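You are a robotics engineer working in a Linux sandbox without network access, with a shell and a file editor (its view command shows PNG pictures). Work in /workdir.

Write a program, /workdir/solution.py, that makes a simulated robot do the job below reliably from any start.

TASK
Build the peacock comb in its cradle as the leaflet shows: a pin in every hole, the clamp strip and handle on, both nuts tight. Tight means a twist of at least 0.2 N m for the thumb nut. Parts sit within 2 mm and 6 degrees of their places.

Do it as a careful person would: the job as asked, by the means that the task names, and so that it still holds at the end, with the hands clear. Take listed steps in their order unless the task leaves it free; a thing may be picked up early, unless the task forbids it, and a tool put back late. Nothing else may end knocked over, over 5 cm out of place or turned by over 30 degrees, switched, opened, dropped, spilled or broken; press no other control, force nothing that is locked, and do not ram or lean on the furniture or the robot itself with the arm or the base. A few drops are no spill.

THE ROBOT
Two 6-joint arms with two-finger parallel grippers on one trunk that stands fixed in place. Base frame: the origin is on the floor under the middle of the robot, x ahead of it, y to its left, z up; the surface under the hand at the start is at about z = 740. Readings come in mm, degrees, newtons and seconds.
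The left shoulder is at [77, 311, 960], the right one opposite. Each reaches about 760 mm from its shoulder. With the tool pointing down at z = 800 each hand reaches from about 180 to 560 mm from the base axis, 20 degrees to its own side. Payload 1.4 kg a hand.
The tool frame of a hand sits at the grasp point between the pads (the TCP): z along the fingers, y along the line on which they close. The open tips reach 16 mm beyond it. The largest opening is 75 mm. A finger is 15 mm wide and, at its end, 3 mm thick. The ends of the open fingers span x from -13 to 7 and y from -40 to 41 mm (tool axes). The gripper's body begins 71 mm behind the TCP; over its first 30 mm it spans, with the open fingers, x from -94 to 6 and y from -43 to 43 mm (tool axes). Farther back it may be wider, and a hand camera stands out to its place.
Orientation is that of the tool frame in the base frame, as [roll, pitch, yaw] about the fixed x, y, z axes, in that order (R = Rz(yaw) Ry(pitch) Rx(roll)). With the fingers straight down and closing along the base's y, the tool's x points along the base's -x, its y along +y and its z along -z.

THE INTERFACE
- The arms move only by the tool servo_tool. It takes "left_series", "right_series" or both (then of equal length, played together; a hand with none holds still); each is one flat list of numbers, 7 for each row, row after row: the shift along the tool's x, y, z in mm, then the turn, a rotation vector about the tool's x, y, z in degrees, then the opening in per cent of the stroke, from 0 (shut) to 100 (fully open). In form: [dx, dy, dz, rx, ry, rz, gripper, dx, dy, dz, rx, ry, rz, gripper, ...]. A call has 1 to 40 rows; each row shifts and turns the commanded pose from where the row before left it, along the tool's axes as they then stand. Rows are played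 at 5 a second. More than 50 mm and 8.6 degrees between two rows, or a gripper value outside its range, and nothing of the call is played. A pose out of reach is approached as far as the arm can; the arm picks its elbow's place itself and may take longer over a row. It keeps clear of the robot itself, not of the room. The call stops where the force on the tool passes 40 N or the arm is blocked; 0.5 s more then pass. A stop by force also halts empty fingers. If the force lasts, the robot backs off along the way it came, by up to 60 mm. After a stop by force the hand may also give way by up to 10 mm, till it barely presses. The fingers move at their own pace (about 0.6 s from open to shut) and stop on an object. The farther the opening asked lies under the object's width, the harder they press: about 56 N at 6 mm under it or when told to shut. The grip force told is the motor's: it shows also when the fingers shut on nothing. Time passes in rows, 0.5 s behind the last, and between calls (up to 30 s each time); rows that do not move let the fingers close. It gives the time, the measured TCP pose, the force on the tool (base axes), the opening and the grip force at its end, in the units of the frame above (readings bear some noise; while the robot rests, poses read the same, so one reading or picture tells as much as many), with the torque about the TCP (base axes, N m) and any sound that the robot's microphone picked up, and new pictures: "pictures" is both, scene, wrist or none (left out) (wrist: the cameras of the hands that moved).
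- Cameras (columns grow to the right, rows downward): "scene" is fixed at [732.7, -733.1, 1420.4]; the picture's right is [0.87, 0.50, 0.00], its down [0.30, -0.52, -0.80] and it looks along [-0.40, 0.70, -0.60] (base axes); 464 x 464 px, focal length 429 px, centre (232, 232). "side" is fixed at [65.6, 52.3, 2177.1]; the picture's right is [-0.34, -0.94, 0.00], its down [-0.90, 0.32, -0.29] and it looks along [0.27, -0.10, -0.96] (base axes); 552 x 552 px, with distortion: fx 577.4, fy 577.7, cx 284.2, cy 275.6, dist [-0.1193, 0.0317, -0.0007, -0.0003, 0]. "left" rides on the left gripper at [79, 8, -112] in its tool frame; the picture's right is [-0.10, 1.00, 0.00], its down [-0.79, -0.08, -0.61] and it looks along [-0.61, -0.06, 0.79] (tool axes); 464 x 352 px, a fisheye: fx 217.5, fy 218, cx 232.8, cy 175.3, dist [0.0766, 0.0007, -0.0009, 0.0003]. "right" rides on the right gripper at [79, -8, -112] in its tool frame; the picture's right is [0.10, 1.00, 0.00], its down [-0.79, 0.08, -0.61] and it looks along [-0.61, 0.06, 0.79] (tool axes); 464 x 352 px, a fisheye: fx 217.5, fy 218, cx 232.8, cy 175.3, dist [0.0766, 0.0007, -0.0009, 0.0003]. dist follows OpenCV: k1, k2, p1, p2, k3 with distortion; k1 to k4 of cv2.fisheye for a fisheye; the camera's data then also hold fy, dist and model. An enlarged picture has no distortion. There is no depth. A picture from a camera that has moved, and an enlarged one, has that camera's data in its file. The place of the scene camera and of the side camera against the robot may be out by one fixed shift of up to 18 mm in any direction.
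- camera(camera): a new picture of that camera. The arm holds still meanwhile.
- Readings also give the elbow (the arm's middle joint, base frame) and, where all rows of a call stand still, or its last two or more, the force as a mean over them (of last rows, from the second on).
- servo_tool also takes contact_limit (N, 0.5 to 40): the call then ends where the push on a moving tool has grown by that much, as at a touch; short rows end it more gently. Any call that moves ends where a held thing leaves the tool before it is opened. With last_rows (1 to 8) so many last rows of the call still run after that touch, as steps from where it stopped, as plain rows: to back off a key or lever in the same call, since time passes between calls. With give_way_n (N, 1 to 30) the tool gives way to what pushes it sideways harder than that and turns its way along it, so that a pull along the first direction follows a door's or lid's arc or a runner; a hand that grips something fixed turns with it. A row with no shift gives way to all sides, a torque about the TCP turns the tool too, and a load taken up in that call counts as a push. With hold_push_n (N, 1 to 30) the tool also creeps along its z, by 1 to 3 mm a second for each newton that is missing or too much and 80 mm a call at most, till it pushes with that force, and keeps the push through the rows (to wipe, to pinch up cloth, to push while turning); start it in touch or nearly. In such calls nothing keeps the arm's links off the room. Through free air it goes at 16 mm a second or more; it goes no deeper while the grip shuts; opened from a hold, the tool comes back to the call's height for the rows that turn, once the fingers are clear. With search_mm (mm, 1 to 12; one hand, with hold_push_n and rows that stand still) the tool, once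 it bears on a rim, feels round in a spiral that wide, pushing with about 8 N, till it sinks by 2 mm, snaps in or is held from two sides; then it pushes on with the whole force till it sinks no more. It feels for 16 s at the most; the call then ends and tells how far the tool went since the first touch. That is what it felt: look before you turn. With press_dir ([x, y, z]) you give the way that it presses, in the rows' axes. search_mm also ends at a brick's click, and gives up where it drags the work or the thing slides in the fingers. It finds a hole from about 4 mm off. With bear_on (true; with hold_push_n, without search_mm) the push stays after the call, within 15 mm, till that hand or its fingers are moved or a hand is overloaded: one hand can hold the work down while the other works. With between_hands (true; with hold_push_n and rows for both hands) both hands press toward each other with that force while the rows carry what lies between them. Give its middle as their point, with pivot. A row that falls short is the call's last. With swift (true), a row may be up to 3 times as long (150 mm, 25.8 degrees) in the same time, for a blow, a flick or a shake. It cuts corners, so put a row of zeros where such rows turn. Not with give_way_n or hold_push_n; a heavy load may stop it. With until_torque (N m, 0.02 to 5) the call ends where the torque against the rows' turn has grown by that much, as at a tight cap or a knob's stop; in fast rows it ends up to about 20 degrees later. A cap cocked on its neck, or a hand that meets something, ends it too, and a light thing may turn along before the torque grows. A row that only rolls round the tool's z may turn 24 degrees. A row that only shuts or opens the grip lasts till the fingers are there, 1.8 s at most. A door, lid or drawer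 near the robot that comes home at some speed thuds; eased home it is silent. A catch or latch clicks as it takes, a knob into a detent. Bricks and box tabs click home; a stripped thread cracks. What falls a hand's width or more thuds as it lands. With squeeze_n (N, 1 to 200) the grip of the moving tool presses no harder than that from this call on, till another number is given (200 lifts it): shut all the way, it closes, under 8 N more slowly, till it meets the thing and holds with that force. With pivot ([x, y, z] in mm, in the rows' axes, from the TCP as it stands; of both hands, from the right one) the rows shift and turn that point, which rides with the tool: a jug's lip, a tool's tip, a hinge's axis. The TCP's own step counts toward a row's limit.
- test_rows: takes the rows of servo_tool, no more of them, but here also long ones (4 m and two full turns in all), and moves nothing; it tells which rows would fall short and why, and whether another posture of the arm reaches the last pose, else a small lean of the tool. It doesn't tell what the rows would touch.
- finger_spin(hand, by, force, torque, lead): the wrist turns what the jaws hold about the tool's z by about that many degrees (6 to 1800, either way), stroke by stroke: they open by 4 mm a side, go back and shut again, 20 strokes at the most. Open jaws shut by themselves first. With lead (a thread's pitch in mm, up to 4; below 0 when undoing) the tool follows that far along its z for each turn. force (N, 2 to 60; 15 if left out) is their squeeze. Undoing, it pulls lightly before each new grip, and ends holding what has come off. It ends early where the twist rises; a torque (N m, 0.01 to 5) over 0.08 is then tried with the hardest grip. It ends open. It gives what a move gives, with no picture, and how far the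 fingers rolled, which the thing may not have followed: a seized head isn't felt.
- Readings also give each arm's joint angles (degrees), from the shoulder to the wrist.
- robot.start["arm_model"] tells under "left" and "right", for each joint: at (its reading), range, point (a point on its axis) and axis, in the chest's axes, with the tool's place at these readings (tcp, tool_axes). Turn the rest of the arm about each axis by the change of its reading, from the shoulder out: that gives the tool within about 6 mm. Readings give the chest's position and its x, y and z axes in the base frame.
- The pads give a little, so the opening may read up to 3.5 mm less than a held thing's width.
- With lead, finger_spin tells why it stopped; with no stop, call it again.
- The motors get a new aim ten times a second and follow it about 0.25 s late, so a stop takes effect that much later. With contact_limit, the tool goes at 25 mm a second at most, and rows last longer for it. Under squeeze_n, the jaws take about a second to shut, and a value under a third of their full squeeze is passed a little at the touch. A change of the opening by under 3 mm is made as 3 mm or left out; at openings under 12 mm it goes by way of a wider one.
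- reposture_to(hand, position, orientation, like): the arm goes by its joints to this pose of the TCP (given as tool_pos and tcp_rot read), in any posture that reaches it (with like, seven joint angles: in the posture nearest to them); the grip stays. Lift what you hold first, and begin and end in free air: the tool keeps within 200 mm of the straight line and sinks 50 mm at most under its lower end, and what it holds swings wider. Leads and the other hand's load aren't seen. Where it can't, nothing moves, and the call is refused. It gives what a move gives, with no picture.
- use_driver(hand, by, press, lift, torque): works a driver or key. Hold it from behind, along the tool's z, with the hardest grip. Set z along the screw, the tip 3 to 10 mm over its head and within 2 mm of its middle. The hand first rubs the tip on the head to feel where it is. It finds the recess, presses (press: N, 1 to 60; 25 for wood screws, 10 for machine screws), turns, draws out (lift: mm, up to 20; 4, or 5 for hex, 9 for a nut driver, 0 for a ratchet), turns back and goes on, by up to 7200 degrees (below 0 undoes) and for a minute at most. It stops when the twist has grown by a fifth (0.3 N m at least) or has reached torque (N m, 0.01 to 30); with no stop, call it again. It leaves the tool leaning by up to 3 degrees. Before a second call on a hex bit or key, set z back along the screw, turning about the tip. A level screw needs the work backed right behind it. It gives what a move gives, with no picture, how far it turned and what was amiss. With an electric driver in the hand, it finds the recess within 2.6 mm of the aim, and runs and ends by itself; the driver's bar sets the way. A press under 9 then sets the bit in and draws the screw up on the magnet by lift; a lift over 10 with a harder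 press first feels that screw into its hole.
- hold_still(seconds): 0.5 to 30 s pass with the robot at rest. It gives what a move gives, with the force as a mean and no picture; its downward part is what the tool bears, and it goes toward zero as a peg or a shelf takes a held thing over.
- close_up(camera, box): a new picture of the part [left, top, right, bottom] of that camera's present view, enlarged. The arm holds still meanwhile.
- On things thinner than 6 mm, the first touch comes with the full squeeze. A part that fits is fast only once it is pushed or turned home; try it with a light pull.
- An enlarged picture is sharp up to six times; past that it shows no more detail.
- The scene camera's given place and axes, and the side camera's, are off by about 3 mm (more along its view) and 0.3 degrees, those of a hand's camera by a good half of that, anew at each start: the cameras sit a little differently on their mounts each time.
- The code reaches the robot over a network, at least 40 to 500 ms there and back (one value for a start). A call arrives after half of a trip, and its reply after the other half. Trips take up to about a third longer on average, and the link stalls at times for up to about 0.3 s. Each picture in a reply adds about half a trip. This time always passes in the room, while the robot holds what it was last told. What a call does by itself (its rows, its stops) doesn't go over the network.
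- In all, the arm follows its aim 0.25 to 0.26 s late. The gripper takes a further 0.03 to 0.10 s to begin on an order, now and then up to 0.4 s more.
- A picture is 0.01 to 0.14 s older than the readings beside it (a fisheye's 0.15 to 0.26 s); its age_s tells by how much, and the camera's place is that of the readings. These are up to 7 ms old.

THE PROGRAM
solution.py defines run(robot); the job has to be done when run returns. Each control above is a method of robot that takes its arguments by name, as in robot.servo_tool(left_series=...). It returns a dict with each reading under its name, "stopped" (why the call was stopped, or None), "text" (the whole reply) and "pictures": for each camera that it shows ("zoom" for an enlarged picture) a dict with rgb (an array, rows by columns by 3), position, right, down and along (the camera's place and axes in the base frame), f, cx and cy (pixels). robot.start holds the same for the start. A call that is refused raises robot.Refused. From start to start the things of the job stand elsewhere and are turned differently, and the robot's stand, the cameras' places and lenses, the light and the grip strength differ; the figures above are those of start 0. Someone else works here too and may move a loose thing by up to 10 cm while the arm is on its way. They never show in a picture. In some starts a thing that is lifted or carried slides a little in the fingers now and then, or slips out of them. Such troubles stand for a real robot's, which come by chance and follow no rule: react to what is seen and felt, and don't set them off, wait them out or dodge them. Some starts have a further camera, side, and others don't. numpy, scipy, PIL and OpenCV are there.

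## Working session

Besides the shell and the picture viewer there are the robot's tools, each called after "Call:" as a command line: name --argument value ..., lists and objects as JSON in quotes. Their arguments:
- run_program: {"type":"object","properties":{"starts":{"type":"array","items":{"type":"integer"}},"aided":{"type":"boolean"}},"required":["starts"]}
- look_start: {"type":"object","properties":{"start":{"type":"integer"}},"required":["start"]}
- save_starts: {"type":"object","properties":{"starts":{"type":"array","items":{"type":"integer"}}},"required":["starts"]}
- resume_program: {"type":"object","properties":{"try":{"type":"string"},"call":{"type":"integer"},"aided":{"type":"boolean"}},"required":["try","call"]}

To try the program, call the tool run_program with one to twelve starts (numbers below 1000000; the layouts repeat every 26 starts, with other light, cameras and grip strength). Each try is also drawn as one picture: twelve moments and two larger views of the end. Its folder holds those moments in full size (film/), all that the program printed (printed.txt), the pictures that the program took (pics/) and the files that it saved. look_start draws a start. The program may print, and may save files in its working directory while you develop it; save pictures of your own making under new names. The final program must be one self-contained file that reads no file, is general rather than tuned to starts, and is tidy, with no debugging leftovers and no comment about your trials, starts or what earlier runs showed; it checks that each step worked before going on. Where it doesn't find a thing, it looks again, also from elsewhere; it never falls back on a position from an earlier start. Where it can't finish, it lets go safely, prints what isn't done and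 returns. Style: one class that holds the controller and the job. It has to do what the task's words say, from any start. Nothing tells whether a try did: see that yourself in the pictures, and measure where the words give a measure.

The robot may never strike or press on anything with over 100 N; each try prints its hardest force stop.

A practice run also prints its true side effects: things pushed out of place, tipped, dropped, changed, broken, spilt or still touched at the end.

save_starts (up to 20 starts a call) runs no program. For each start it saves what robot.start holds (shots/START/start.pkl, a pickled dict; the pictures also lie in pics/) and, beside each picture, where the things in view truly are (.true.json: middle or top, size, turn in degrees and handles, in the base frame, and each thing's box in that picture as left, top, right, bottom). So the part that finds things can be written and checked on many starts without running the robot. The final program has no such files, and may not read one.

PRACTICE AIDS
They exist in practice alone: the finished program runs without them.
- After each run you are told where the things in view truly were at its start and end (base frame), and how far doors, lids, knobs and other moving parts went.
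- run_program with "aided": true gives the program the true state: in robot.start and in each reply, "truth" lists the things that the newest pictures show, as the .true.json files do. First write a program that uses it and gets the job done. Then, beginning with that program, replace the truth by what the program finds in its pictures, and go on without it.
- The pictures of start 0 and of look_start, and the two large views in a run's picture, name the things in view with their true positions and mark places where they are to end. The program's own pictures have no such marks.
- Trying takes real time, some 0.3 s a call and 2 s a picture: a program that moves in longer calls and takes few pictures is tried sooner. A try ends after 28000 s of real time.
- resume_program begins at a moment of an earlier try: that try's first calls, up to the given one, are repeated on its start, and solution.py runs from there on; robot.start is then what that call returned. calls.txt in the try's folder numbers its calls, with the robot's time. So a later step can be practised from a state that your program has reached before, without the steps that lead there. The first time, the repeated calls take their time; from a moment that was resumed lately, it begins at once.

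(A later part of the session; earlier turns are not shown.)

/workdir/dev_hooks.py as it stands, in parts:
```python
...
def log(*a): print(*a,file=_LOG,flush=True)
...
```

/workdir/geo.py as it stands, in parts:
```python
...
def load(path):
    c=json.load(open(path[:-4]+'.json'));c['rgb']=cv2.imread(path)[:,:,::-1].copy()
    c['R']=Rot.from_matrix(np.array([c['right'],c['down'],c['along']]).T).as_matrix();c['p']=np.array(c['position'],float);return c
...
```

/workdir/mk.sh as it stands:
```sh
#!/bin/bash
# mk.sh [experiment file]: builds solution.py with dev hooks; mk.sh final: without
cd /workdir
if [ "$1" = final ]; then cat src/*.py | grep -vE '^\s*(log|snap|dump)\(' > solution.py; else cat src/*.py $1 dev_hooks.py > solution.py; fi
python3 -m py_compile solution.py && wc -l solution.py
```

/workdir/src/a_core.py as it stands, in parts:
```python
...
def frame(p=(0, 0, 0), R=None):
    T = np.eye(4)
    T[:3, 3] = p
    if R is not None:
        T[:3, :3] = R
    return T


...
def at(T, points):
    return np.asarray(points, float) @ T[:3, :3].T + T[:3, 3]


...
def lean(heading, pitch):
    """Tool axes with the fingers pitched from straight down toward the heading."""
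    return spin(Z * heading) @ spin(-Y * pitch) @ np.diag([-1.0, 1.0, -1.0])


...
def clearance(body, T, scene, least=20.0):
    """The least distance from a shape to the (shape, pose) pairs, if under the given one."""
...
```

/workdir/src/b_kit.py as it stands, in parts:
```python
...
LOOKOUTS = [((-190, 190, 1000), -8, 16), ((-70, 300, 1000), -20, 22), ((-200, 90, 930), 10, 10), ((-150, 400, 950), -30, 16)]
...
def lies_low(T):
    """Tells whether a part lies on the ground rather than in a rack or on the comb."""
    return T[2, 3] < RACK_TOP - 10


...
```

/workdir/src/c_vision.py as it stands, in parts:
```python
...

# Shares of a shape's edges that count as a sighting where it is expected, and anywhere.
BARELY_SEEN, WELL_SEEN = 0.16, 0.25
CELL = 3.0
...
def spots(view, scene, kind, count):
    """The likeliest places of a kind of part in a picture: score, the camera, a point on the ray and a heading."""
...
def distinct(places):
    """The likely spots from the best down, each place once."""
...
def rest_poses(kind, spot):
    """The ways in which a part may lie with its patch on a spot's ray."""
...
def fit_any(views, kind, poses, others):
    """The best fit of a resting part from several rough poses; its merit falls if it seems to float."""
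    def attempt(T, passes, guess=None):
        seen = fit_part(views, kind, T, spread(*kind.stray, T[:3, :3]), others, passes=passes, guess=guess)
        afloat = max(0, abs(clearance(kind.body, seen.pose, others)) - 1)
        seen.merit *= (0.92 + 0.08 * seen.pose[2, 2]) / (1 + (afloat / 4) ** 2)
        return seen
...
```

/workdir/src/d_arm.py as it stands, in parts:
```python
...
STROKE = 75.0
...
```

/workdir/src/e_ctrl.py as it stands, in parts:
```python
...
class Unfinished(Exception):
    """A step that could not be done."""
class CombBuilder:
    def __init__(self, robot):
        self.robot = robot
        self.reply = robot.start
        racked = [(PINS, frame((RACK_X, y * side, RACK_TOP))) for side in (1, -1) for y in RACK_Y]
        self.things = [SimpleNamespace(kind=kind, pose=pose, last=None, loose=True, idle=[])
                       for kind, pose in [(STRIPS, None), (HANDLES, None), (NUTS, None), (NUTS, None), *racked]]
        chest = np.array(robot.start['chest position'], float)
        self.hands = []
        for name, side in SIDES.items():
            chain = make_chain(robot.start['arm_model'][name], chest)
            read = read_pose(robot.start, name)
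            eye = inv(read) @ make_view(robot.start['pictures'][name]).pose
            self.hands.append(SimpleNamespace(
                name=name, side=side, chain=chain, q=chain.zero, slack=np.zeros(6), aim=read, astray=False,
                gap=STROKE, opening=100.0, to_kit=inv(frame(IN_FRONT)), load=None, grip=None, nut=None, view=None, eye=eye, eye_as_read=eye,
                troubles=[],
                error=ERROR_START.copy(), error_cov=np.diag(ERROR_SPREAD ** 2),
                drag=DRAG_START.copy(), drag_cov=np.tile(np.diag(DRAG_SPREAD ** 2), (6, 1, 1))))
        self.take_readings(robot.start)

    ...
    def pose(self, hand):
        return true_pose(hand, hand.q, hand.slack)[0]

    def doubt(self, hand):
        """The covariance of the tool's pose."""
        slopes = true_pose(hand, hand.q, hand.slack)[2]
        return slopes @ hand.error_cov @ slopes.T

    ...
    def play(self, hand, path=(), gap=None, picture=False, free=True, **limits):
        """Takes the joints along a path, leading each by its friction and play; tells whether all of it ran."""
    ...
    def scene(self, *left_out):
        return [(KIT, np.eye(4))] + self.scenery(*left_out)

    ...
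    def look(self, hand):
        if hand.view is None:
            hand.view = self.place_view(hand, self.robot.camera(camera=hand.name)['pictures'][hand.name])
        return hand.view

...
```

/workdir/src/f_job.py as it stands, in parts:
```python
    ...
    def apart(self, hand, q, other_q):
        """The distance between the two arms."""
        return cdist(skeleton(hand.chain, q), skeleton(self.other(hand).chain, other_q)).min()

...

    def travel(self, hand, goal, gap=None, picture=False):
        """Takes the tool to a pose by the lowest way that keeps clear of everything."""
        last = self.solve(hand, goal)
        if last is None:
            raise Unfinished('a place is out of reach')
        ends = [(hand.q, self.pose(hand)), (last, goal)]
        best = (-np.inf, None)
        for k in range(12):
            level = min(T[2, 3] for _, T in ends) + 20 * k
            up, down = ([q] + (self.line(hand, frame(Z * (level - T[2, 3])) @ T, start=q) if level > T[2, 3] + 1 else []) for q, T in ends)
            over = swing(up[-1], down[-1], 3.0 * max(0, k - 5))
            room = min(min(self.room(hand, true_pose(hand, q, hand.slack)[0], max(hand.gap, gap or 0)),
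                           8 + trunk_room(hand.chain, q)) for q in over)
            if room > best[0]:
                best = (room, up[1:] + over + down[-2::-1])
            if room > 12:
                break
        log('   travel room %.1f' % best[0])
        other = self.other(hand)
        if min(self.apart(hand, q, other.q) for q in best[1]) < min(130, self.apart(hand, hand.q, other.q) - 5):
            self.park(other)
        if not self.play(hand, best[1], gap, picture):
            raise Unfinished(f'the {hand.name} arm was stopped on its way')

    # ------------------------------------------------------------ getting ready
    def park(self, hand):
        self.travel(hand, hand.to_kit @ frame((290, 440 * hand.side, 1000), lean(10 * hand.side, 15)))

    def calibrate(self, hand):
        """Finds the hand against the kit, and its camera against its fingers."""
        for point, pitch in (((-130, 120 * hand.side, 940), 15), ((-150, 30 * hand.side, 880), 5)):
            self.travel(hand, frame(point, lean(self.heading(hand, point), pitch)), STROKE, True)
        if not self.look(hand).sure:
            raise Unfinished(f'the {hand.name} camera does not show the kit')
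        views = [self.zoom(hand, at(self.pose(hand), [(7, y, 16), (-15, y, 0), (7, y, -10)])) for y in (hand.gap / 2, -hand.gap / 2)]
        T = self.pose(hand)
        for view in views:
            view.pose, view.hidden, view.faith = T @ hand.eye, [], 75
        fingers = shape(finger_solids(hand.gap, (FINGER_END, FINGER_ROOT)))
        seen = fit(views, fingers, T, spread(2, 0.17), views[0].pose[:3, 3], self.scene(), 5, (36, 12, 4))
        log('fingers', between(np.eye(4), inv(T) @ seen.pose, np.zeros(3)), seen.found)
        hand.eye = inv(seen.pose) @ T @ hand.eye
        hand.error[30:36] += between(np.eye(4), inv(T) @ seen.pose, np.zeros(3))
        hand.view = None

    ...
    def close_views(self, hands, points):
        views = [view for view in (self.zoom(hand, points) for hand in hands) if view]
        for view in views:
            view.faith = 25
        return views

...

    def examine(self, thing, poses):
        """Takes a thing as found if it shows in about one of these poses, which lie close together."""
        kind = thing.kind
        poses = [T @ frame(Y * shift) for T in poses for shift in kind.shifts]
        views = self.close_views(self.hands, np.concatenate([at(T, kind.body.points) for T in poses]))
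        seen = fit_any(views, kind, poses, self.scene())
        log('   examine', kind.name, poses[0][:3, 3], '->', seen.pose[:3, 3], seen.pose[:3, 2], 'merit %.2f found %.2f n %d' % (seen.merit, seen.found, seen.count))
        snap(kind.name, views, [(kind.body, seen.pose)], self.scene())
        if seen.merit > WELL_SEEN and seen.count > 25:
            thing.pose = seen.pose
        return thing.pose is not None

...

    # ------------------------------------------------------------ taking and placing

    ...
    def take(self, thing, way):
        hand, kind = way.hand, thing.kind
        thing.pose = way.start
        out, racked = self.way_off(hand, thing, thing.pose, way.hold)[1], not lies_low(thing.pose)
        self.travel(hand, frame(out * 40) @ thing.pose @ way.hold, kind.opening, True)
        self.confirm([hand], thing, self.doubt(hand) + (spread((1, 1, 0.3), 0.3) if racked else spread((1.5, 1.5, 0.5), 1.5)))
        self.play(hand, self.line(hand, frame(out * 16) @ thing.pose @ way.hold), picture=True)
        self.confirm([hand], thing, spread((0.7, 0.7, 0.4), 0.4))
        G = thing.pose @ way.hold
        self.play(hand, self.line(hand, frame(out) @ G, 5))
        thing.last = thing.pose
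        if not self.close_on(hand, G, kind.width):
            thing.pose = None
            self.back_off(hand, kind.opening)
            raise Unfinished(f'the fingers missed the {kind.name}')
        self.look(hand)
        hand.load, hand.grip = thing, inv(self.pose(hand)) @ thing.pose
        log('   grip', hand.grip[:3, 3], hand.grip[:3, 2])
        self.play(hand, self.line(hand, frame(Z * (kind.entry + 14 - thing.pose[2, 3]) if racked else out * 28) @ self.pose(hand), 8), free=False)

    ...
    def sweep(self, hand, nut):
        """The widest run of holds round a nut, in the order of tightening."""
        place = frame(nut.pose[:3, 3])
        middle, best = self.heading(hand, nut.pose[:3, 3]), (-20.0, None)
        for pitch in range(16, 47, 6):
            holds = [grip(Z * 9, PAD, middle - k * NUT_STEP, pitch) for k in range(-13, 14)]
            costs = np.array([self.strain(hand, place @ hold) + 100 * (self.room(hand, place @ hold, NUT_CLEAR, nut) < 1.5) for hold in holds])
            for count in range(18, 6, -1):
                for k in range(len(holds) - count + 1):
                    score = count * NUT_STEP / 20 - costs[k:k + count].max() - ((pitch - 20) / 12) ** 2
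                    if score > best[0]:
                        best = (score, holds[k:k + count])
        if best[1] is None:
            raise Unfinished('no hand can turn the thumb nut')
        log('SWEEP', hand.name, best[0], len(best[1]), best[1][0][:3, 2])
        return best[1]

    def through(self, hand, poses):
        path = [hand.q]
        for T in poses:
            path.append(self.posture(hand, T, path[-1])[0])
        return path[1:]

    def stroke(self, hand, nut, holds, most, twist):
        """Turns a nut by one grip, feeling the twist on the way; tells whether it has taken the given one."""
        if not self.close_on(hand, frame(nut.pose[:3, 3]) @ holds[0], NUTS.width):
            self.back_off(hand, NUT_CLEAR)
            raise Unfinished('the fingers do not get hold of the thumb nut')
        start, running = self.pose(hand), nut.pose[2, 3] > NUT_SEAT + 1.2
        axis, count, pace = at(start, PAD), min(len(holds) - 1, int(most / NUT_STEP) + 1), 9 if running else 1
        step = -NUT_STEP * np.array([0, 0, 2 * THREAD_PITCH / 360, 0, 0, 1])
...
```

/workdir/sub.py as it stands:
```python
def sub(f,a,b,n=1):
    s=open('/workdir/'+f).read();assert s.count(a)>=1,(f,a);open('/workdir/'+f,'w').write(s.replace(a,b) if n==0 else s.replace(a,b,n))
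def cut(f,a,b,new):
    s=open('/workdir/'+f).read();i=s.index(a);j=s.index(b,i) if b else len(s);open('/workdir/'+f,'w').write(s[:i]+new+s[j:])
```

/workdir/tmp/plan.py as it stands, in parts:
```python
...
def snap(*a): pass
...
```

View /workdir/tmp/m.jpg

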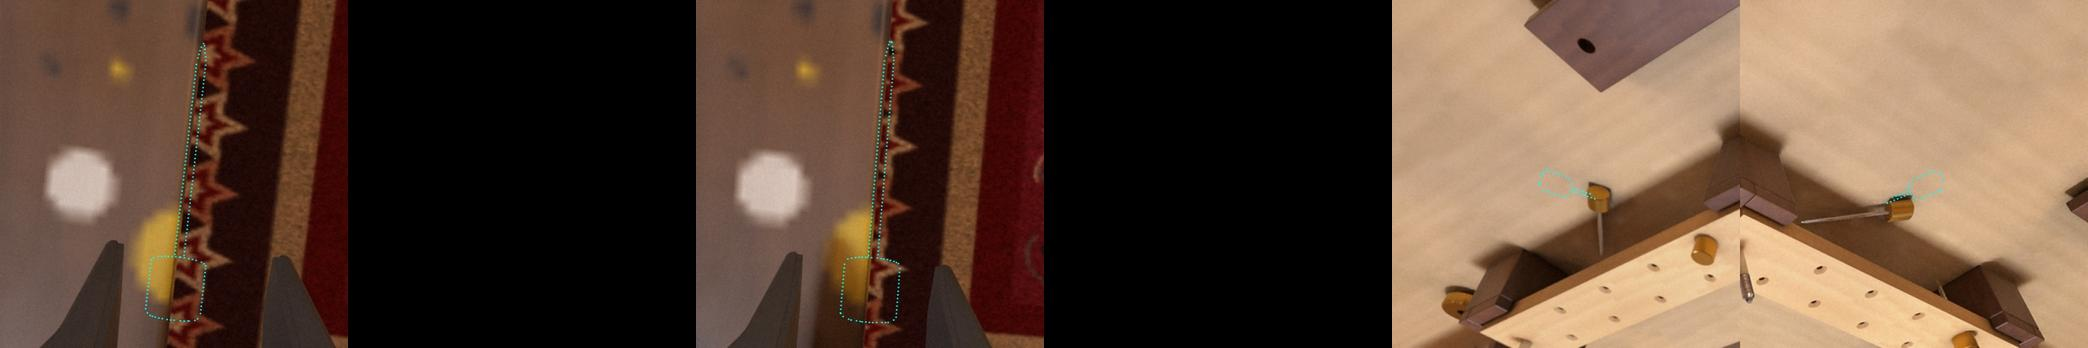

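```bash
cd /workdir; for k in "thumb nut" "clamp strip" "handle" "pin"; do echo "== $k"; cat runs/02[89]_*/dev.txt runs/03[23]_*/dev.txt | grep "examine $k" | sed -E 's/.*merit ([0-9.]+).*/\1/' | sort -n | awk '{c[int($1*20)]++} END {for(i=0;i<20;i++) if(c[i]) printf "%.2f:%d ", i/20, c[i]; print ""}'; done; grep -H "examine thumb" runs/02[89]_*/dev.txt | awk '{m=$(NF-4); if (m>0.12 && m<0.42) print}' | sed 's/  */ /g; s/runs.//; s/dev.txt//' | cut -c1-170
```

```text
== thumb nut
0.00:4 0.05:3 0.10:4 0.15:3 0.20:7 0.25:12 0.30:25 0.35:50 0.40:93 0.45:39 0.50:27 0.55:14 0.60:2 0.65:6 0.70:2 0.75:4 
== clamp strip
0.00:6 0.05:5 0.10:3 0.15:3 0.20:13 0.25:26 0.30:10 0.35:3 0.40:18 0.45:58 0.50:2 0.55:1 0.60:1 
== handle
0.25:3 0.30:5 0.35:30 0.40:32 0.45:21 0.50:18 0.55:16 
== pin
0.00:45 0.05:133 0.10:118 0.15:55 0.20:34 0.25:43 0.30:11 0.35:5 0.40:5 0.45:7 0.50:22 0.55:16 0.60:3 0.65:2 
028_start1/: examine thumb nut [ -15.86 -183.09 753. ] -> [ -16.35 -183.17 753.16] [0.05 0.01 1. ] merit 0.40 found 0.40 n 138
028_start1/: examine thumb nut [-175.31 223.15 753. ] -> [-175.34 222. 753.31] [-0.02 0.03 1. ] merit 0.37 found 0.37 n 161
028_start1/: examine thumb nut [ -16.35 -183.17 753.16] -> [ -16.59 -183.04 753.23] [ 0.06 -0.01 1. ] merit 0.39 found 0.39 n 136
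028_start1/: examine thumb nut [-175.34 222. 753.31] -> [-175.43 222.46 752.98] [0.01 0.03 1. ] merit 0.37 found 0.37 n 158
028_start10/: examine thumb nut [-165.39 98.05 753. ] -> [-164.3 97.61 753.25] [0.01 0.04 1. ] merit 0.34 found 0.34 n 161
028_start13/: examine thumb nut [-195.3 -2.36 740. ] -> [-194.62 -1.48 740.95] [0.02 0.07 1. ] merit 0.34 found 0.34 n 165
028_start13/: examine thumb nut [-194.62 -1.48 740.95] -> [-194.29 -0.68 740.42] [0. 0. 1.] merit 0.32 found 0.32 n 166
028_start13/: examine thumb nut [-108.57 -92.06 753. ] -> [-108.99 -92.44 753.34] [ 0.06 -0.04 1. ] merit 0.41 found 0.41 n 160
028_start14/: examine thumb nut [-159.41 95.06 753. ] -> [-159.84 95.12 753.47] [0.06 0.04 1. ] merit 0.40 found 0.40 n 162
028_start2/: examine thumb nut [-150.44 -145.89 753. ] -> [-151.4 -146.97 753.17] [ 0.02 -0.04 1. ] merit 0.41 found 0.41 n 164
028_start2/: examine thumb nut [-48.76 -54.48 753. ] -> [-49.58 -54.74 753.42] [ 0.06 -0.02 1. ] merit 0.39 found 0.39 n 149
028_start3/: examine thumb nut [-162.41 229.63 753. ] -> [-163.6 230. 753.17] [0.03 0.03 1. ] merit 0.40 found 0.40 n 151
028_start3/: examine thumb nut [-163.6 230. 753.17] -> [-164.01 229.4 753.79] [0.04 0.02 1. ] merit 0.40 found 0.40 n 155
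028_start3/: examine thumb nut [-164.01 229.4 753.79] -> [-163.88 229.2 753.99] [0.02 0.03 1. ] merit 0.39 found 0.39 n 155
028_start3/: examine thumb nut [-174.67 -154. 753.32] -> [-174.62 -153.68 753.61] [ 0.02 -0.04 1. ] merit 0.33 found 0.33 n 167
028_start3/: examine thumb nut [-163.88 229.2 753.99] -> [-163.86 229.39 753.84] [0.02 0.03 1. ] merit 0.40 found 0.40 n 154
028_start3/: examine thumb nut [-163.86 229.39 753.84] -> [-163.49 230.4 752.95] [0.02 0.03 1. ] merit 0.40 found 0.40 n 155
028_start30/: examine thumb nut [ -45.77 -104.03 753. ] -> [ -45.51 -104.57 753.26] [ 0.07 -0.02 1. ] merit 0.38 found 0.38 n 143
028_start30/: examine thumb nut [ -45.51 -104.57 753.26] -> [ -45.86 -104.89 753.56] [ 0.08 -0.01 1. ] merit 0.35 found 0.35 n 144
028_start30/: examine thumb nut [-182.84 -101.71 743.06] -> [-185.3 -101.27 745.82] [-0.71 0.04 0.7 ] merit 0.39 found 0.40 n 153
028_start30/: examine thumb nut [ -45.86 -104.89 753.56] -> [ -45.75 -104.99 753.45] [ 0.07 -0. 1. ] merit 0.33 found 0.33 n 146
028_start30/: examine thumb nut [ -47.72 -104.96 753.75] -> [ -45.98 -105.37 752.94] [0.07 0.01 1. ] merit 0.35 found 0.35 n 144
028_start6/: examine thumb nut [-175.27 27.31 753. ] -> [-175.91 26.81 753.31] [0.07 0.04 1. ] merit 0.41 found 0.41 n 165
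029_start27/: examine thumb nut [ -15.85 -183.09 753. ] -> [ -16.45 -183.12 753.03] [0.06 0.01 1. ] merit 0.38 found 0.38 n 135
029_start27/: examine thumb nut [-175.3 223.19 753. ] -> [-175.76 221.79 753.36] [0.02 0.05 1. ] merit 0.38 found 0.38 n 156
029_start27/: examine thumb nut [ -16.45 -183.12 753.03] -> [ -16.3 -183.1 753.07] [ 0.05 -0. 1. ] merit 0.37 found 0.37 n 137
029_start27/: examine thumb nut [-175.76 221.79 753.36] -> [-175.41 222.57 752.86] [0.01 0.03 1. ] merit 0.41 found 0.41 n 157
029_start29/: examine thumb nut [-162.4 229.64 753. ] -> [-163.64 229.95 753.43] [0.01 0.02 1. ] merit 0.40 found 0.40 n 158
029_start3/: examine thumb nut [-162.41 229.64 753. ] -> [-163.71 230.01 753.31] [0.03 0.04 1. ] merit 0.41 found 0.41 n 153
029_start31/: examine thumb nut [-105.58 -80.09 753. ] -> [-106.8 -80.66 753.97] [ 0.08 -0.01 1. ] merit 0.40 found 0.40 n 159
029_start34/: examine thumb nut [-45.76 -60.47 753. ] -> [-45.82 -58.63 753.85] [ 0.06 -0. 1. ] merit 0.41 found 0.41 n 152
029_start34/: examine thumb nut [-45.82 -58.63 753.85] -> [-45.7 -58.81 753.61] [ 0.05 -0.01 1. ] merit 0.41 found 0.41 n 152
029_start35/: examine thumb nut [-195.3 -0.63 740. ] -> [-193.18 -2.41 740.92] [-0.08 0.13 0.99] merit 0.38 found 0.38 n 163
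029_start35/: examine thumb nut [-175.33 232.11 753. ] -> [-175.78 233.85 753.29] [0.02 0.03 1. ] merit 0.40 found 0.40 n 156
029_start35/: examine thumb nut [-175.78 233.85 753.29] -> [-175.38 234.37 752.98] [0. 0.03 1. ] merit 0.36 found 0.36 n 153
029_start35/: examine thumb nut [-175.38 234.37 752.98] -> [-175.97 233.44 753.79] [0.02 0.02 1. ] merit 0.38 found 0.38 n 156
029_start39/: examine thumb nut [-195.29 -2.36 740. ] -> [-194.84 -0.09 740.98] [ 0.04 -0.08 1. ] merit 0.35 found 0.35 n 164
```

```bash
cd /workdir; grep -H "examine thumb" runs/03[23]_*/dev.txt | awk '{m=$(NF-4); if (m<0.30) print}' | sed 's/  */ /g; s/runs.//; s/dev.txt//; s/examine thumb nut//' | cut -c1-150 | head -40; for r in 032_start0 032_start9 033_start27 033_start3; do python3 - <<EOF
import pickle
D=pickle.load(open('runs/$r/log.pkl','rb'))
s=set()
for d in D:
    if d['kind']=='truth':
        for t in d['things']:
            if t['name'] in('thumb nut','comb bar'): s.add((t['name'],)+tuple(t['centre']))
print('$r',s)
EOF
done
```

```text
032_start9/:  [-194.04 -0.82 740.24] -> [-194.32 -0.82 740.4 ] [-0. -0. 1.] merit 0.21 found 0.21 n 221
032_start9/:  [-192.36 2.71 740. ] -> [-189.55 -4.27 742.61] [-0.5 0.36 0.79] merit 0.24 found 0.26 n 220
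032_start9/:  [-252.32 -344.24 750.71] -> [-250.82 -341.89 746.8 ] [ 0.94 -0.13 0.32] merit 0.09 found 0.11 n 130
032_start9/:  [-193.98 -0.79 740.42] -> [-194.29 -0.93 740.35] [-0. 0.01 1. ] merit 0.26 found 0.26 n 222
032_start9/:  [-194.05 -0.74 740.4 ] -> [-194.4 -0.85 740.55] [0. 0.01 1. ] merit 0.25 found 0.25 n 222
032_start9/:  [-194.4 -0.85 740.55] -> [-194.33 -1.01 740.49] [-0.01 -0. 1. ] merit 0.23 found 0.23 n 224
032_start9/:  [-192.38 2.7 740. ] -> [-189.67 -4.47 742.68] [-0.48 0.36 0.8 ] merit 0.27 found 0.29 n 224
032_start9/:  [-189.67 -4.47 742.68] -> [-189.77 -4.45 742.57] [-0.47 0.36 0.81] merit 0.27 found 0.28 n 222
032_start9/:  [-189.77 -4.45 742.57] -> [-189.72 -4.41 742.65] [-0.48 0.36 0.8 ] merit 0.27 found 0.29 n 221
032_start9/:  [-189.72 -4.41 742.65] -> [-189.91 -4.42 742.69] [-0.46 0.36 0.81] merit 0.26 found 0.27 n 220
032_start9/:  [-189.91 -4.42 742.69] -> [-188.92 -1.94 742.5 ] [-0.56 0.08 0.82] merit 0.28 found 0.29 n 165
032_start9/:  [-193.11 -0.95 740.19] -> [-194.16 -1.06 740.21] [-0.01 0.01 1. ] merit 0.18 found 0.18 n 221
032_start9/:  [-192.37 -0.28 740. ] -> [-190.4 -4.44 742.22] [-0.39 0.37 0.84] merit 0.21 found 0.22 n 220
032_start9/:  [-237.21 -347.05 740. ] -> [-243.37 -341.23 743.93] [ 0.29 -0.53 0.8 ] merit 0.14 found 0.15 n 70
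032_start9/:  [-156.88 416.05 740. ] -> [-158.63 402.87 737.1 ] [0.09 0.53 0.85] merit 0.29 found 0.92 n 3
032_start9/:  [-210.31 272.31 740. ] -> [-212.27 260.46 744.58] [0.2 0.69 0.7 ] merit 0.11 found 0.11 n 85
032_start9/:  [-237.21 -86.97 740. ] -> [-227.82 -89.74 753.92] [-0.98 0.01 -0.18] merit 0.16 found 0.17 n 176
032_start9/:  [-237.22 86.98 740. ] -> [-227.61 88.39 752.52] [-0.98 0.01 -0.18] merit 0.15 found 0.18 n 176
032_start9/:  [-210.3 -359. 740. ] -> [-209.1 -362.97 747.79] [-0.25 0.72 0.64] merit 0.08 found 0.08 n 76
032_start9/:  [-193.67 -0.87 740.32] -> [-194.14 -1.08 740.24] [-0.01 0.01 1. ] merit 0.21 found 0.21 n 221
032_start9/:  [-192.36 -0.28 740. ] -> [-194.25 -1.03 740.23] [-0. 0. 1.] merit 0.23 found 0.23 n 222
032_start9/:  [-252.09 -343.57 750.16] -> [-252.09 -343.57 750.16] [ 0.98 -0. 0.22] merit 0.00 found 0.00 n 0
032_start9/:  [-193.96 -0.78 740.25] -> [-194.31 -1.02 740.39] [-0. 0.01 1. ] merit 0.21 found 0.21 n 223
032_start9/:  [-192.37 2.71 740. ] -> [-189.7 -4.31 742.67] [-0.48 0.35 0.8 ] merit 0.27 found 0.29 n 220
032_start9/:  [-189.7 -4.31 742.67] -> [-189.94 -4.34 742.86] [-0.46 0.35 0.81] merit 0.27 found 0.28 n 220
032_start9/:  [-189.94 -4.34 742.86] -> [-189.76 -4.32 742.69] [-0.47 0.35 0.81] merit 0.28 found 0.30 n 222
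032_start9/:  [-189.76 -4.32 742.69] -> [-189.96 -4.37 742.93] [-0.46 0.36 0.81] merit 0.26 found 0.27 n 223
032_start0 {('thumb nut', 428.0, -66.0, 760.0), ('comb bar', 511.0, -20.0, 821.0), ('thumb nut', 456.0, -192.0, 760.0)}
032_start9 {('thumb nut', 336.0, 314.0, 760.0), ('thumb nut', 317.0, 79.0, 747.0), ('comb bar', 511.0, 80.0, 821.0)}
033_start27 {('comb bar', 511.0, -20.0, 821.0), ('thumb nut', 495.0, -203.0, 760.0), ('comb bar', 512.0, -21.0, 821.0), ('comb bar', 512.0, -20.0, 821.0), ('thumb nut', 336.0, 202.0, 760.0), ('comb bar', 511.0, -21.0, 821.0)}
033_start3 {('comb bar', 510.0, 30.0, 821.0), ('comb bar', 510.0, 31.0, 821.0), ('comb bar', 511.0, 30.0, 821.0), ('comb bar', 511.0, 31.0, 821.0), ('thumb nut', 348.0, 260.0, 760.0), ('thumb nut', 337.0, -124.0, 760.0)}
```

```bash
cd /workdir; cp -r src old/src_033; cat sub.py; python3 - <<'EOF'
exec(open('sub.py').read())
f='src/f_job.py'
sub(f,'''    def travel(self, hand, goal, gap=None, picture=False):
        """Takes the tool to a pose by the lowest way that keeps clear of everything."""
''','''    def route(self, hand, goal, gap=None):
        """Postures on the lowest way to a pose that keeps clear of everything."""
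''')
sub(f,'''        other = self.other(hand)
        if min(self.apart(hand, q, other.q) for q in best[1]) < min(130, self.apart(hand, hand.q, other.q) - 5):
            self.park(other)
        if not self.play(hand, best[1], gap, picture):
            raise Unfinished(f'the {hand.name} arm was stopped on its way')
''','''        return best[1]

    def travel(self, hand, goal, gap=None, picture=False):
        """Takes the tool to a pose; the other arm makes way if it has to."""
        other = self.other(hand)
        for crowded in (False, True):
            path = self.route(hand, goal, gap)
            if crowded or min(self.apart(hand, q, other.q) for q in path) < min(130, self.apart(hand, hand.q, other.q) - 5):
                self.park(other)
            if self.play(hand, path, gap, picture):
                return
            if self.reply['stopped']:
                break
        raise Unfinished(f'the {hand.name} arm was stopped on its way')
''')
sub(f,'''        self.travel(hand, hand.to_kit @ frame((290, 440 * hand.side, 1000), lean(10 * hand.side, 15)))
''','''        self.play(hand, self.route(hand, hand.to_kit @ frame((290, 440 * hand.side, 1000), lean(10 * hand.side, 15))))
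''')
cut(f,'    def examine(self, thing, poses):','    # ------------------------------------------------------------ taking and placing','''    def examine(self, thing, guesses):
        """Takes a thing as found at the best of some guesses, each a few poses close together; a miss there counts against it."""
        kind = thing.kind
        for poses in guesses:
            poses = [T @ frame(Y * shift) for T in poses for shift in kind.shifts]
            views = self.close_views(self.hands, np.concatenate([at(T, kind.body.points) for T in poses]))
            seen = fit_any(views, kind, poses, self.scene())
            seen.merit *= 0.75 ** sum(np.linalg.norm(at(seen.pose, kind.middle) - at(T, kind.middle)) < 10 for T in thing.misses)
            log('   examine', kind.name, poses[0][:3, 3], '->', seen.pose[:3, 3], seen.pose[:3, 2], 'merit %.2f found %.2f n %d' % (seen.merit, seen.found, seen.count))
            snap(kind.name, views, [(kind.body, seen.pose)], self.scene())
            if seen.count > 25 and seen.merit > thing.merit:
                thing.merit, thing.guess = seen.merit, seen.pose
            if thing.merit > CLEARLY_SEEN:
                break
        if thing.merit > WELL_SEEN:
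            thing.pose = thing.guess

    def survey(self, wanted, goal, first):
        """Finds all parts that lie loose, going from one lookout to the next till the wanted one is found."""
        for thing in self.things:
            thing.merit = 0.0
            if thing.loose and thing.pose is not None and lies_low(thing.pose):
                thing.last, thing.pose = thing.pose, None
        for (x, y, z), heading, pitch in LOOKOUTS[first:] + LOOKOUTS[:first]:
            for hand in self.hands:
                self.travel(hand, frame((x, y * hand.side, z), lean(heading * hand.side, pitch)), STROKE)
            views = [self.look(hand) for hand in self.hands]
            for thing in self.things:
                if thing.pose is None and thing.last is not None:
                    self.examine(thing, [[thing.last]] + [[goal]] * (thing is wanted))
            for thing in self.things:
                if thing.pose is None:
                    places = [spot for view in views for spot in spots(view, self.scene(), thing.kind, 6 if thing.kind.round else 2)]
                    self.examine(thing, [rest_poses(thing.kind, spot) for spot in distinct(places)])
            if wanted.pose is not None:
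                return
        if wanted.merit < BARELY_SEEN:
            raise Unfinished(f'the {wanted.kind.name} is nowhere to be seen')
        wanted.pose = wanted.guess

''')
sub(f,'''        thing.pose = way.start
        out,''','''        thing.pose = way.start
        thing.misses.append(thing.pose)
        out,''')
sub(f,'''        self.look(hand)
        hand.load, hand.grip = thing, inv''','''        thing.misses.pop()
        self.look(hand)
        hand.load, hand.grip = thing, inv''')
sub('src/e_ctrl.py','last=None, loose=True, idle=[])','last=None, guess=None, merit=0.0, misses=[], loose=True, idle=[])')
sub('src/c_vision.py','''# Shares of a shape's edges that count as a sighting where it is expected, and anywhere.
BARELY_SEEN, WELL_SEEN = 0.16, 0.25''','''# Shares of a shape's edges that count as a sighting where it is expected, anywhere, and beyond doubt.
BARELY_SEEN, WELL_SEEN, CLEARLY_SEEN = 0.16, 0.25, 0.33''')
sub('src/c_vision.py','afloat = max(0, abs(clearance(kind.body, seen.pose, others)) - 1)','afloat = max(0, abs(clearance(kind.body, seen.pose, others)) - 1) * lies_low(T)')
EOF
./mk.sh; sed -n '/def examine/,/taking and placing/p' src/f_job.py | tail -8
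```

```text
def sub(f,a,b,n=1):
    s=open('/workdir/'+f).read();assert s.count(a)>=1,(f,a);open('/workdir/'+f,'w').write(s.replace(a,b) if n==0 else s.replace(a,b,n))
def cut(f,a,b,new):
    s=open('/workdir/'+f).read();i=s.index(a);j=s.index(b,i) if b else len(s);open('/workdir/'+f,'w').write(s[:i]+new+s[j:])
1612 solution.py
                    self.examine(thing, [rest_poses(thing.kind, spot) for spot in distinct(places)])
            if wanted.pose is not None:
                return
        if wanted.merit < BARELY_SEEN:
            raise Unfinished(f'the {wanted.kind.name} is nowhere to be seen')
        wanted.pose = wanted.guess

    # ------------------------------------------------------------ taking and placing
```

Call:
run_program --starts '[34,53,56,57,61,64,67,54,59,62]' --aided true

```text
start 34: the program ran to its end; ended at 1076 s after 726 calls; force stops 0; side effects: none; picture: runs/034_start34/film.png
truly, at the start (base frame, mm): comb pin middle [531.0, 230.0, 788.0], turned -90.0 degrees; comb pin middle [531.0, 272.0, 788.0], turned -90.0 degrees; comb pin middle [531.0, 314.0, 788.0], turned -90.0 degrees; comb pin middle [531.0, 356.0, 788.0], turned -90.0 degrees; comb pin middle [531.0, -170.0, 788.0], turned -90.0 degrees; comb pin middle [531.0, -212.0, 788.0], turned -90.0 degrees; comb pin middle [531.0, -254.0, 788.0], turned -90.0 degrees; comb pin middle [531.0, -296.0, 788.0], turned -90.0 degrees; clamp strip middle [406.0, 230.0, 765.0], turned -90.0 degrees; comb handle middle [387.0, -286.0, 775.0], turned -127.0 degrees; thumb nut middle [466.0, -29.0, 760.0], turned 74.0 degrees; thumb nut middle [320.0, 8.0, 751.0], turned 31.0 degrees
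truly, at the end (base frame, mm): comb pin middle [500.0, 107.0, 790.0], turned -106.0 degrees; comb pin middle [499.0, 63.0, 790.0], turned -120.0 degrees; comb pin middle [521.0, 40.0, 790.0], turned -122.0 degrees; comb pin middle [522.0, 84.0, 790.0], turned -135.0 degrees; comb pin middle [500.0, 19.0, 790.0], turned -76.0 degrees; comb pin middle [499.0, -25.0, 790.0], turned -75.0 degrees; comb pin middle [521.0, -47.0, 790.0], turned -76.0 degrees; comb pin middle [521.0, -4.0, 790.0], turned -60.0 degrees; clamp strip middle [520.0, 14.0, 840.0], turned -90.0 degrees; comb handle middle [387.0, -286.0, 775.0], turned -128.0 degrees; thumb nut middle [466.0, -29.0, 760.0], turned 74.0 degrees; thumb nut middle [320.0, 8.0, 751.0], turned 30.0 degrees
Not done: the clamp strip, the handle, the thumb nuts, tightening the nuts (the clamp strip does not go in).

start 53: the program ran to its end; ended at 1514 s after 748 calls; force stops 0; side effects: none; picture: runs/034_start53/film.png
truly, at the start (base frame, mm): comb pin middle [531.0, 180.0, 788.0], turned -90.0 degrees; comb pin middle [531.0, 222.0, 788.0], turned -90.0 degrees; comb pin middle [531.0, 264.0, 788.0], turned -90.0 degrees; comb pin middle [531.0, 306.0, 788.0], turned -90.0 degrees; comb pin middle [531.0, -220.0, 788.0], turned -90.0 degrees; comb pin middle [531.0, -262.0, 788.0], turned -90.0 degrees; comb pin middle [531.0, -304.0, 788.0], turned -90.0 degrees; comb pin middle [531.0, -346.0, 788.0], turned -90.0 degrees; clamp strip middle [406.0, 180.0, 765.0], turned -90.0 degrees; comb handle middle [450.0, -450.0, 760.0], turned -8.0 degrees; thumb nut middle [336.0, 202.0, 760.0], turned 86.0 degrees; thumb nut middle [495.0, -203.0, 760.0], turned -40.0 degrees
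truly, at the end (base frame, mm): comb pin middle [500.0, 58.0, 790.0], turned -105.0 degrees; comb pin middle [500.0, 13.0, 790.0], turned -105.0 degrees; comb pin middle [522.0, -9.0, 790.0], turned -120.0 degrees; comb pin middle [522.0, 35.0, 790.0], turned -120.0 degrees; comb pin middle [500.0, -30.0, 790.0], turned -75.0 degrees; comb pin middle [500.0, -74.0, 790.0], turned -61.0 degrees; comb pin middle [521.0, -96.0, 790.0], turned -76.0 degrees; comb pin middle [522.0, -52.0, 790.0], turned -61.0 degrees; clamp strip middle [511.0, -20.0, 825.0], turned -90.0 degrees; comb handle middle [511.0, -19.0, 851.0], turned 89.0 degrees; thumb nut middle [512.0, 89.0, 839.0], turned -22.0 degrees; thumb nut middle [510.0, -127.0, 839.0], turned -10.0 degrees
The comb is built and both nuts are tight.

start 56: the program ran to its end; ended at 1968 s after 864 calls; force stops 0; side effects: none; picture: runs/034_start56/film.png
truly, at the start (base frame, mm): comb pin middle [531.0, 180.0, 788.0], turned -90.0 degrees; comb pin middle [531.0, 222.0, 788.0], turned -90.0 degrees; comb pin middle [531.0, 264.0, 788.0], turned -90.0 degrees; comb pin middle [531.0, 306.0, 788.0], turned -90.0 degrees; comb pin middle [531.0, -220.0, 788.0], turned -90.0 degrees; comb pin middle [531.0, -262.0, 788.0], turned -90.0 degrees; comb pin middle [531.0, -304.0, 788.0], turned -90.0 degrees; comb pin middle [531.0, -346.0, 788.0], turned -90.0 degrees; clamp strip middle [406.0, 180.0, 765.0], turned -90.0 degrees; comb handle middle [406.0, -220.0, 775.0], turned -90.0 degrees; thumb nut middle [466.0, -125.0, 760.0], turned 28.0 degrees; thumb nut middle [321.0, -119.0, 752.0], turned 163.0 degrees
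truly, at the end (base frame, mm): comb pin middle [500.0, 58.0, 790.0], turned -102.0 degrees; comb pin middle [501.0, 13.0, 790.0], turned -105.0 degrees; comb pin middle [522.0, -9.0, 790.0], turned -121.0 degrees; comb pin middle [522.0, 35.0, 790.0], turned -120.0 degrees; comb pin middle [500.0, -31.0, 790.0], turned -75.0 degrees; comb pin middle [500.0, -74.0, 790.0], turned -60.0 degrees; comb pin middle [522.0, -96.0, 790.0], turned -75.0 degrees; comb pin middle [522.0, -53.0, 790.0], turned -61.0 degrees; clamp strip middle [511.0, -19.0, 825.0], turned -90.0 degrees; comb handle middle [511.0, -19.0, 851.0], turned -90.0 degrees; thumb nut middle [510.0, -127.0, 839.0], turned 10.0 degrees; thumb nut middle [512.0, 89.0, 839.0], turned -140.0 degrees
The comb is built and both nuts are tight.

start 57: the program ran to its end; ended at 1565 s after 823 calls; force stops 0; side effects: none; picture: runs/034_start57/film.png
truly, at the start (base frame, mm): comb pin middle [531.0, 130.0, 788.0], turned -90.0 degrees; comb pin middle [531.0, 172.0, 788.0], turned -90.0 degrees; comb pin middle [531.0, 214.0, 788.0], turned -90.0 degrees; comb pin middle [531.0, 256.0, 788.0], turned -90.0 degrees; comb pin middle [531.0, -270.0, 788.0], turned -90.0 degrees; comb pin middle [531.0, -312.0, 788.0], turned -90.0 degrees; comb pin middle [531.0, -354.0, 788.0], turned -90.0 degrees; comb pin middle [531.0, -396.0, 788.0], turned -90.0 degrees; clamp strip middle [406.0, 130.0, 765.0], turned -90.0 degrees; comb handle middle [336.0, -291.0, 770.0], turned -109.0 degrees; thumb nut middle [315.0, 63.0, 753.0], turned 90.0 degrees; thumb nut middle [469.0, 118.0, 760.0], turned -108.0 degrees; comb bar middle [511.0, -70.0, 821.0], turned -90.0 degrees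; kit board middle [481.0, -70.0, 773.0], turned -90.0 degrees
truly, at the end (base frame, mm): comb pin middle [500.0, 7.0, 790.0], turned -105.0 degrees; comb pin middle [501.0, -36.0, 790.0], turned -105.0 degrees; comb pin middle [522.0, -58.0, 790.0], turned -120.0 degrees; comb pin middle [523.0, -14.0, 790.0], turned -120.0 degrees; comb pin middle [500.0, -80.0, 790.0], turned -60.0 degrees; comb pin middle [499.0, -124.0, 790.0], turned -75.0 degrees; comb pin middle [521.0, -146.0, 790.0], turned -61.0 degrees; comb pin middle [522.0, -103.0, 790.0], turned -61.0 degrees; clamp strip middle [511.0, -69.0, 825.0], turned -90.0 degrees; comb handle middle [511.0, -69.0, 851.0], turned -90.0 degrees; thumb nut middle [512.0, 39.0, 839.0], turned 130.0 degrees; thumb nut middle [510.0, -177.0, 839.0], turned 139.0 degrees
The comb is built and both nuts are tight.

start 61: the program ran to its end; ended at 1516 s after 816 calls; force stops 0; side effects: none; picture: runs/034_start61/film.png
truly, at the start (base frame, mm): comb pin middle [531.0, 280.0, 788.0], turned -90.0 degrees; comb pin middle [531.0, 322.0, 788.0], turned -90.0 degrees; comb pin middle [531.0, 364.0, 788.0], turned -90.0 degrees; comb pin middle [531.0, 406.0, 788.0], turned -90.0 degrees; comb pin middle [531.0, -120.0, 788.0], turned -90.0 degrees; comb pin middle [531.0, -162.0, 788.0], turned -90.0 degrees; comb pin middle [531.0, -204.0, 788.0], turned -90.0 degrees; comb pin middle [531.0, -246.0, 788.0], turned -90.0 degrees; clamp strip middle [406.0, 280.0, 765.0], turned -90.0 degrees; comb handle middle [445.0, -235.0, 775.0], turned -87.0 degrees; thumb nut middle [336.0, 314.0, 760.0], turned -117.0 degrees; thumb nut middle [317.0, 79.0, 747.0], turned -85.0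 degrees
truly, at the end (base frame, mm): comb pin middle [500.0, 156.0, 790.0], turned -105.0 degrees; comb pin middle [500.0, 112.0, 790.0], turned -120.0 degrees; comb pin middle [522.0, 91.0, 790.0], turned -119.0 degrees; comb pin middle [522.0, 135.0, 790.0], turned -120.0 degrees; comb pin middle [500.0, 69.0, 790.0], turned -60.0 degrees; comb pin middle [500.0, 25.0, 790.0], turned -61.0 degrees; comb pin middle [521.0, 3.0, 790.0], turned -90.0 degrees; clamp strip middle [511.0, 80.0, 825.0], turned -90.0 degrees; comb handle middle [511.0, 80.0, 851.0], turned -90.0 degrees; thumb nut middle [510.0, -28.0, 839.0], turned 104.0 degrees; thumb nut middle [512.0, 188.0, 839.0], turned -141.0 degrees
The comb is built and both nuts are tight.

start 64: the program ran to its end; ended at 1482 s after 787 calls; force stops 0; side effects: none; picture: runs/034_start64/film.png
truly, at the start (base frame, mm): comb pin middle [531.0, 130.0, 788.0], turned -90.0 degrees; comb pin middle [531.0, 172.0, 788.0], turned -90.0 degrees; comb pin middle [531.0, 214.0, 788.0], turned -90.0 degrees; comb pin middle [531.0, 256.0, 788.0], turned -90.0 degrees; comb pin middle [531.0, -270.0, 788.0], turned -90.0 degrees; comb pin middle [531.0, -312.0, 788.0], turned -90.0 degrees; comb pin middle [531.0, -354.0, 788.0], turned -90.0 degrees; comb pin middle [531.0, -396.0, 788.0], turned -90.0 degrees; clamp strip middle [406.0, 130.0, 765.0], turned -90.0 degrees; comb handle middle [357.0, -167.0, 775.0], turned -77.0 degrees; thumb nut middle [449.0, -214.0, 760.0], turned 48.0 degrees; thumb nut middle [318.0, 78.0, 749.0], turned 31.0 degrees; comb bar middle [511.0, -70.0, 821.0], turned -90.0 degrees; kit board middle [481.0, -70.0, 773.0], turned -90.0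 degrees
truly, at the end (base frame, mm): comb pin middle [500.0, 6.0, 790.0], turned -106.0 degrees; comb pin middle [500.0, -37.0, 790.0], turned -105.0 degrees; comb pin middle [522.0, -59.0, 790.0], turned -120.0 degrees; comb pin middle [522.0, -16.0, 790.0], turned -120.0 degrees; comb pin middle [500.0, -82.0, 790.0], turned -60.0 degrees; comb pin middle [499.0, -125.0, 790.0], turned -75.0 degrees; comb pin middle [521.0, -147.0, 790.0], turned -61.0 degrees; comb pin middle [522.0, -103.0, 790.0], turned -61.0 degrees; clamp strip middle [511.0, -70.0, 825.0], turned -90.0 degrees; comb handle middle [511.0, -70.0, 851.0], turned -90.0 degrees; thumb nut middle [510.0, -179.0, 839.0], turned -41.0 degrees; thumb nut middle [512.0, 37.0, 839.0], turned -6.0 degrees
The comb is built and both nuts are tight.

start 67: the program ran to its end; ended at 1759 s after 885 calls; force stops 0; side effects: none; picture: runs/034_start67/film.png
truly, at the start (base frame, mm): comb pin middle [531.0, 230.0, 788.0], turned -90.0 degrees; comb pin middle [531.0, 272.0, 788.0], turned -90.0 degrees; comb pin middle [531.0, 314.0, 788.0], turned -90.0 degrees; comb pin middle [531.0, 356.0, 788.0], turned -90.0 degrees; comb pin middle [531.0, -170.0, 788.0], turned -90.0 degrees; comb pin middle [531.0, -212.0, 788.0], turned -90.0 degrees; comb pin middle [531.0, -254.0, 788.0], turned -90.0 degrees; comb pin middle [531.0, -296.0, 788.0], turned -90.0 degrees; clamp strip middle [406.0, 230.0, 765.0], turned -90.0 degrees; comb handle middle [371.0, -270.0, 775.0], turned -106.0 degrees; thumb nut middle [316.0, -53.0, 753.0], turned 90.0 degrees; thumb nut middle [456.0, -112.0, 760.0], turned -127.0 degrees; comb bar middle [511.0, 30.0, 821.0], turned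 -90.0 degrees; kit board middle [481.0, 30.0, 773.0], turned -90.0 degrees
truly, at the end (base frame, mm): comb pin middle [500.0, 108.0, 790.0], turned -106.0 degrees; comb pin middle [501.0, 63.0, 790.0], turned -120.0 degrees; comb pin middle [522.0, 41.0, 790.0], turned -120.0 degrees; comb pin middle [522.0, 85.0, 790.0], turned -120.0 degrees; comb pin middle [500.0, 19.0, 790.0], turned -75.0 degrees; comb pin middle [500.0, -25.0, 790.0], turned -61.0 degrees; comb pin middle [522.0, -47.0, 790.0], turned -75.0 degrees; clamp strip middle [512.0, 31.0, 825.0], turned -90.0 degrees; comb handle middle [512.0, 30.0, 851.0], turned -90.0 degrees; thumb nut middle [512.0, 139.0, 839.0], turned -149.0 degrees; thumb nut middle [510.0, -77.0, 839.0], turned 140.0 degrees
The comb is built and both nuts are tight.

start 54: the program ran to its end; ended at 1724 s after 1035 calls; force stops 0; side effects: none; picture: runs/034_start54/film.png
truly, at the start (base frame, mm): comb pin middle [531.0, 230.0, 788.0], turned -90.0 degrees; comb pin middle [531.0, 272.0, 788.0], turned -90.0 degrees; comb pin middle [531.0, 314.0, 788.0], turned -90.0 degrees; comb pin middle [531.0, 356.0, 788.0], turned -90.0 degrees; comb pin middle [531.0, -170.0, 788.0], turned -90.0 degrees; comb pin middle [531.0, -212.0, 788.0], turned -90.0 degrees; comb pin middle [531.0, -254.0, 788.0], turned -90.0 degrees; comb pin middle [531.0, -296.0, 788.0], turned -90.0 degrees; clamp strip middle [406.0, 230.0, 765.0], turned -90.0 degrees; comb handle middle [436.0, -205.0, 775.0], turned 78.0 degrees; thumb nut middle [462.0, -25.0, 760.0], turned 166.0 degrees; thumb nut middle [360.0, -117.0, 760.0], turned -99.0 degrees; comb bar middle [511.0, 30.0, 821.0], turned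 -90.0 degrees; kit board middle [481.0, 30.0, 773.0], turned -90.0 degrees
truly, at the end (base frame, mm): comb pin middle [501.0, 107.0, 790.0], turned -105.0 degrees; comb pin middle [500.0, 63.0, 790.0], turned -120.0 degrees; comb pin middle [522.0, 41.0, 790.0], turned -120.0 degrees; comb pin middle [522.0, 85.0, 790.0], turned -135.0 degrees; comb pin middle [500.0, 19.0, 790.0], turned -75.0 degrees; comb pin middle [500.0, -25.0, 790.0], turned -76.0 degrees; comb pin middle [522.0, -47.0, 790.0], turned -76.0 degrees; comb pin middle [522.0, -3.0, 790.0], turned -61.0 degrees; clamp strip middle [511.0, 30.0, 825.0], turned -90.0 degrees; comb handle middle [511.0, 30.0, 851.0], turned 90.0 degrees; thumb nut middle [511.0, 139.0, 839.0], turned 148.0 degrees; thumb nut middle [510.0, -77.0, 839.0], turned -175.0 degrees
The comb is built and both nuts are tight.

start 59: the program ran to its end; ended at 1547 s after 778 calls; force stops 0; side effects: none; picture: runs/034_start59/film.png
truly, at the start (base frame, mm): comb pin middle [531.0, 230.0, 788.0], turned -90.0 degrees; comb pin middle [531.0, 272.0, 788.0], turned -90.0 degrees; comb pin middle [531.0, 314.0, 788.0], turned -90.0 degrees; comb pin middle [531.0, 356.0, 788.0], turned -90.0 degrees; comb pin middle [531.0, -170.0, 788.0], turned -90.0 degrees; comb pin middle [531.0, -212.0, 788.0], turned -90.0 degrees; comb pin middle [531.0, -254.0, 788.0], turned -90.0 degrees; comb pin middle [531.0, -296.0, 788.0], turned -90.0 degrees; clamp strip middle [406.0, 230.0, 765.0], turned -90.0 degrees; comb handle middle [457.0, -199.0, 775.0], turned -88.0 degrees; thumb nut middle [361.0, -206.0, 760.0], turned 55.0 degrees; thumb nut middle [406.0, 42.0, 760.0], turned -56.0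 degrees
truly, at the end (base frame, mm): comb pin middle [500.0, 107.0, 790.0], turned -105.0 degrees; comb pin middle [501.0, 63.0, 790.0], turned -120.0 degrees; comb pin middle [523.0, 41.0, 790.0], turned -120.0 degrees; comb pin middle [522.0, 85.0, 790.0], turned -135.0 degrees; comb pin middle [500.0, 19.0, 790.0], turned -61.0 degrees; comb pin middle [500.0, -25.0, 790.0], turned -76.0 degrees; comb pin middle [522.0, -47.0, 790.0], turned -90.0 degrees; comb pin middle [522.0, -3.0, 790.0], turned -60.0 degrees; clamp strip middle [511.0, 30.0, 825.0], turned -90.0 degrees; comb handle middle [511.0, 30.0, 851.0], turned -90.0 degrees; thumb nut middle [510.0, -78.0, 839.0], turned -40.0 degrees; thumb nut middle [512.0, 138.0, 840.0], turned -29.0 degrees
The comb is built and both nuts are tight.

start 62: the program ran to its end; ended at 1619 s after 771 calls; force stops 0; side effects: none; picture: runs/034_start62/film.png
truly, at the start (base frame, mm): comb pin middle [531.0, 280.0, 788.0], turned -90.0 degrees; comb pin middle [531.0, 322.0, 788.0], turned -90.0 degrees; comb pin middle [531.0, 364.0, 788.0], turned -90.0 degrees; comb pin middle [531.0, 406.0, 788.0], turned -90.0 degrees; comb pin middle [531.0, -120.0, 788.0], turned -90.0 degrees; comb pin middle [531.0, -162.0, 788.0], turned -90.0 degrees; comb pin middle [531.0, -204.0, 788.0], turned -90.0 degrees; comb pin middle [531.0, -246.0, 788.0], turned -90.0 degrees; clamp strip middle [406.0, 280.0, 765.0], turned -90.0 degrees; comb handle middle [375.0, -164.0, 775.0], turned 115.0 degrees; thumb nut middle [347.0, 178.0, 760.0], turned 144.0 degrees; thumb nut middle [493.0, -215.0, 760.0], turned -157.0 degrees; comb bar middle [511.0, 80.0, 821.0], turned -90.0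 degrees; kit board middle [481.0, 80.0, 773.0], turned -90.0 degrees
truly, at the end (base frame, mm): comb pin middle [501.0, 157.0, 790.0], turned -106.0 degrees; comb pin middle [500.0, 113.0, 790.0], turned -120.0 degrees; comb pin middle [522.0, 90.0, 790.0], turned -120.0 degrees; comb pin middle [522.0, 135.0, 790.0], turned -135.0 degrees; comb pin middle [500.0, 69.0, 790.0], turned -60.0 degrees; comb pin middle [500.0, 25.0, 790.0], turned -75.0 degrees; comb pin middle [522.0, 3.0, 790.0], turned -91.0 degrees; comb pin middle [522.0, 47.0, 790.0], turned -45.0 degrees; clamp strip middle [511.0, 80.0, 825.0], turned -90.0 degrees; comb handle middle [511.0, 80.0, 851.0], turned 90.0 degrees; thumb nut middle [512.0, 187.0, 839.0], turned 136.0 degrees; thumb nut middle [510.0, -29.0, 839.0], turned 148.0 degrees
The comb is built and both nuts are tight.
```

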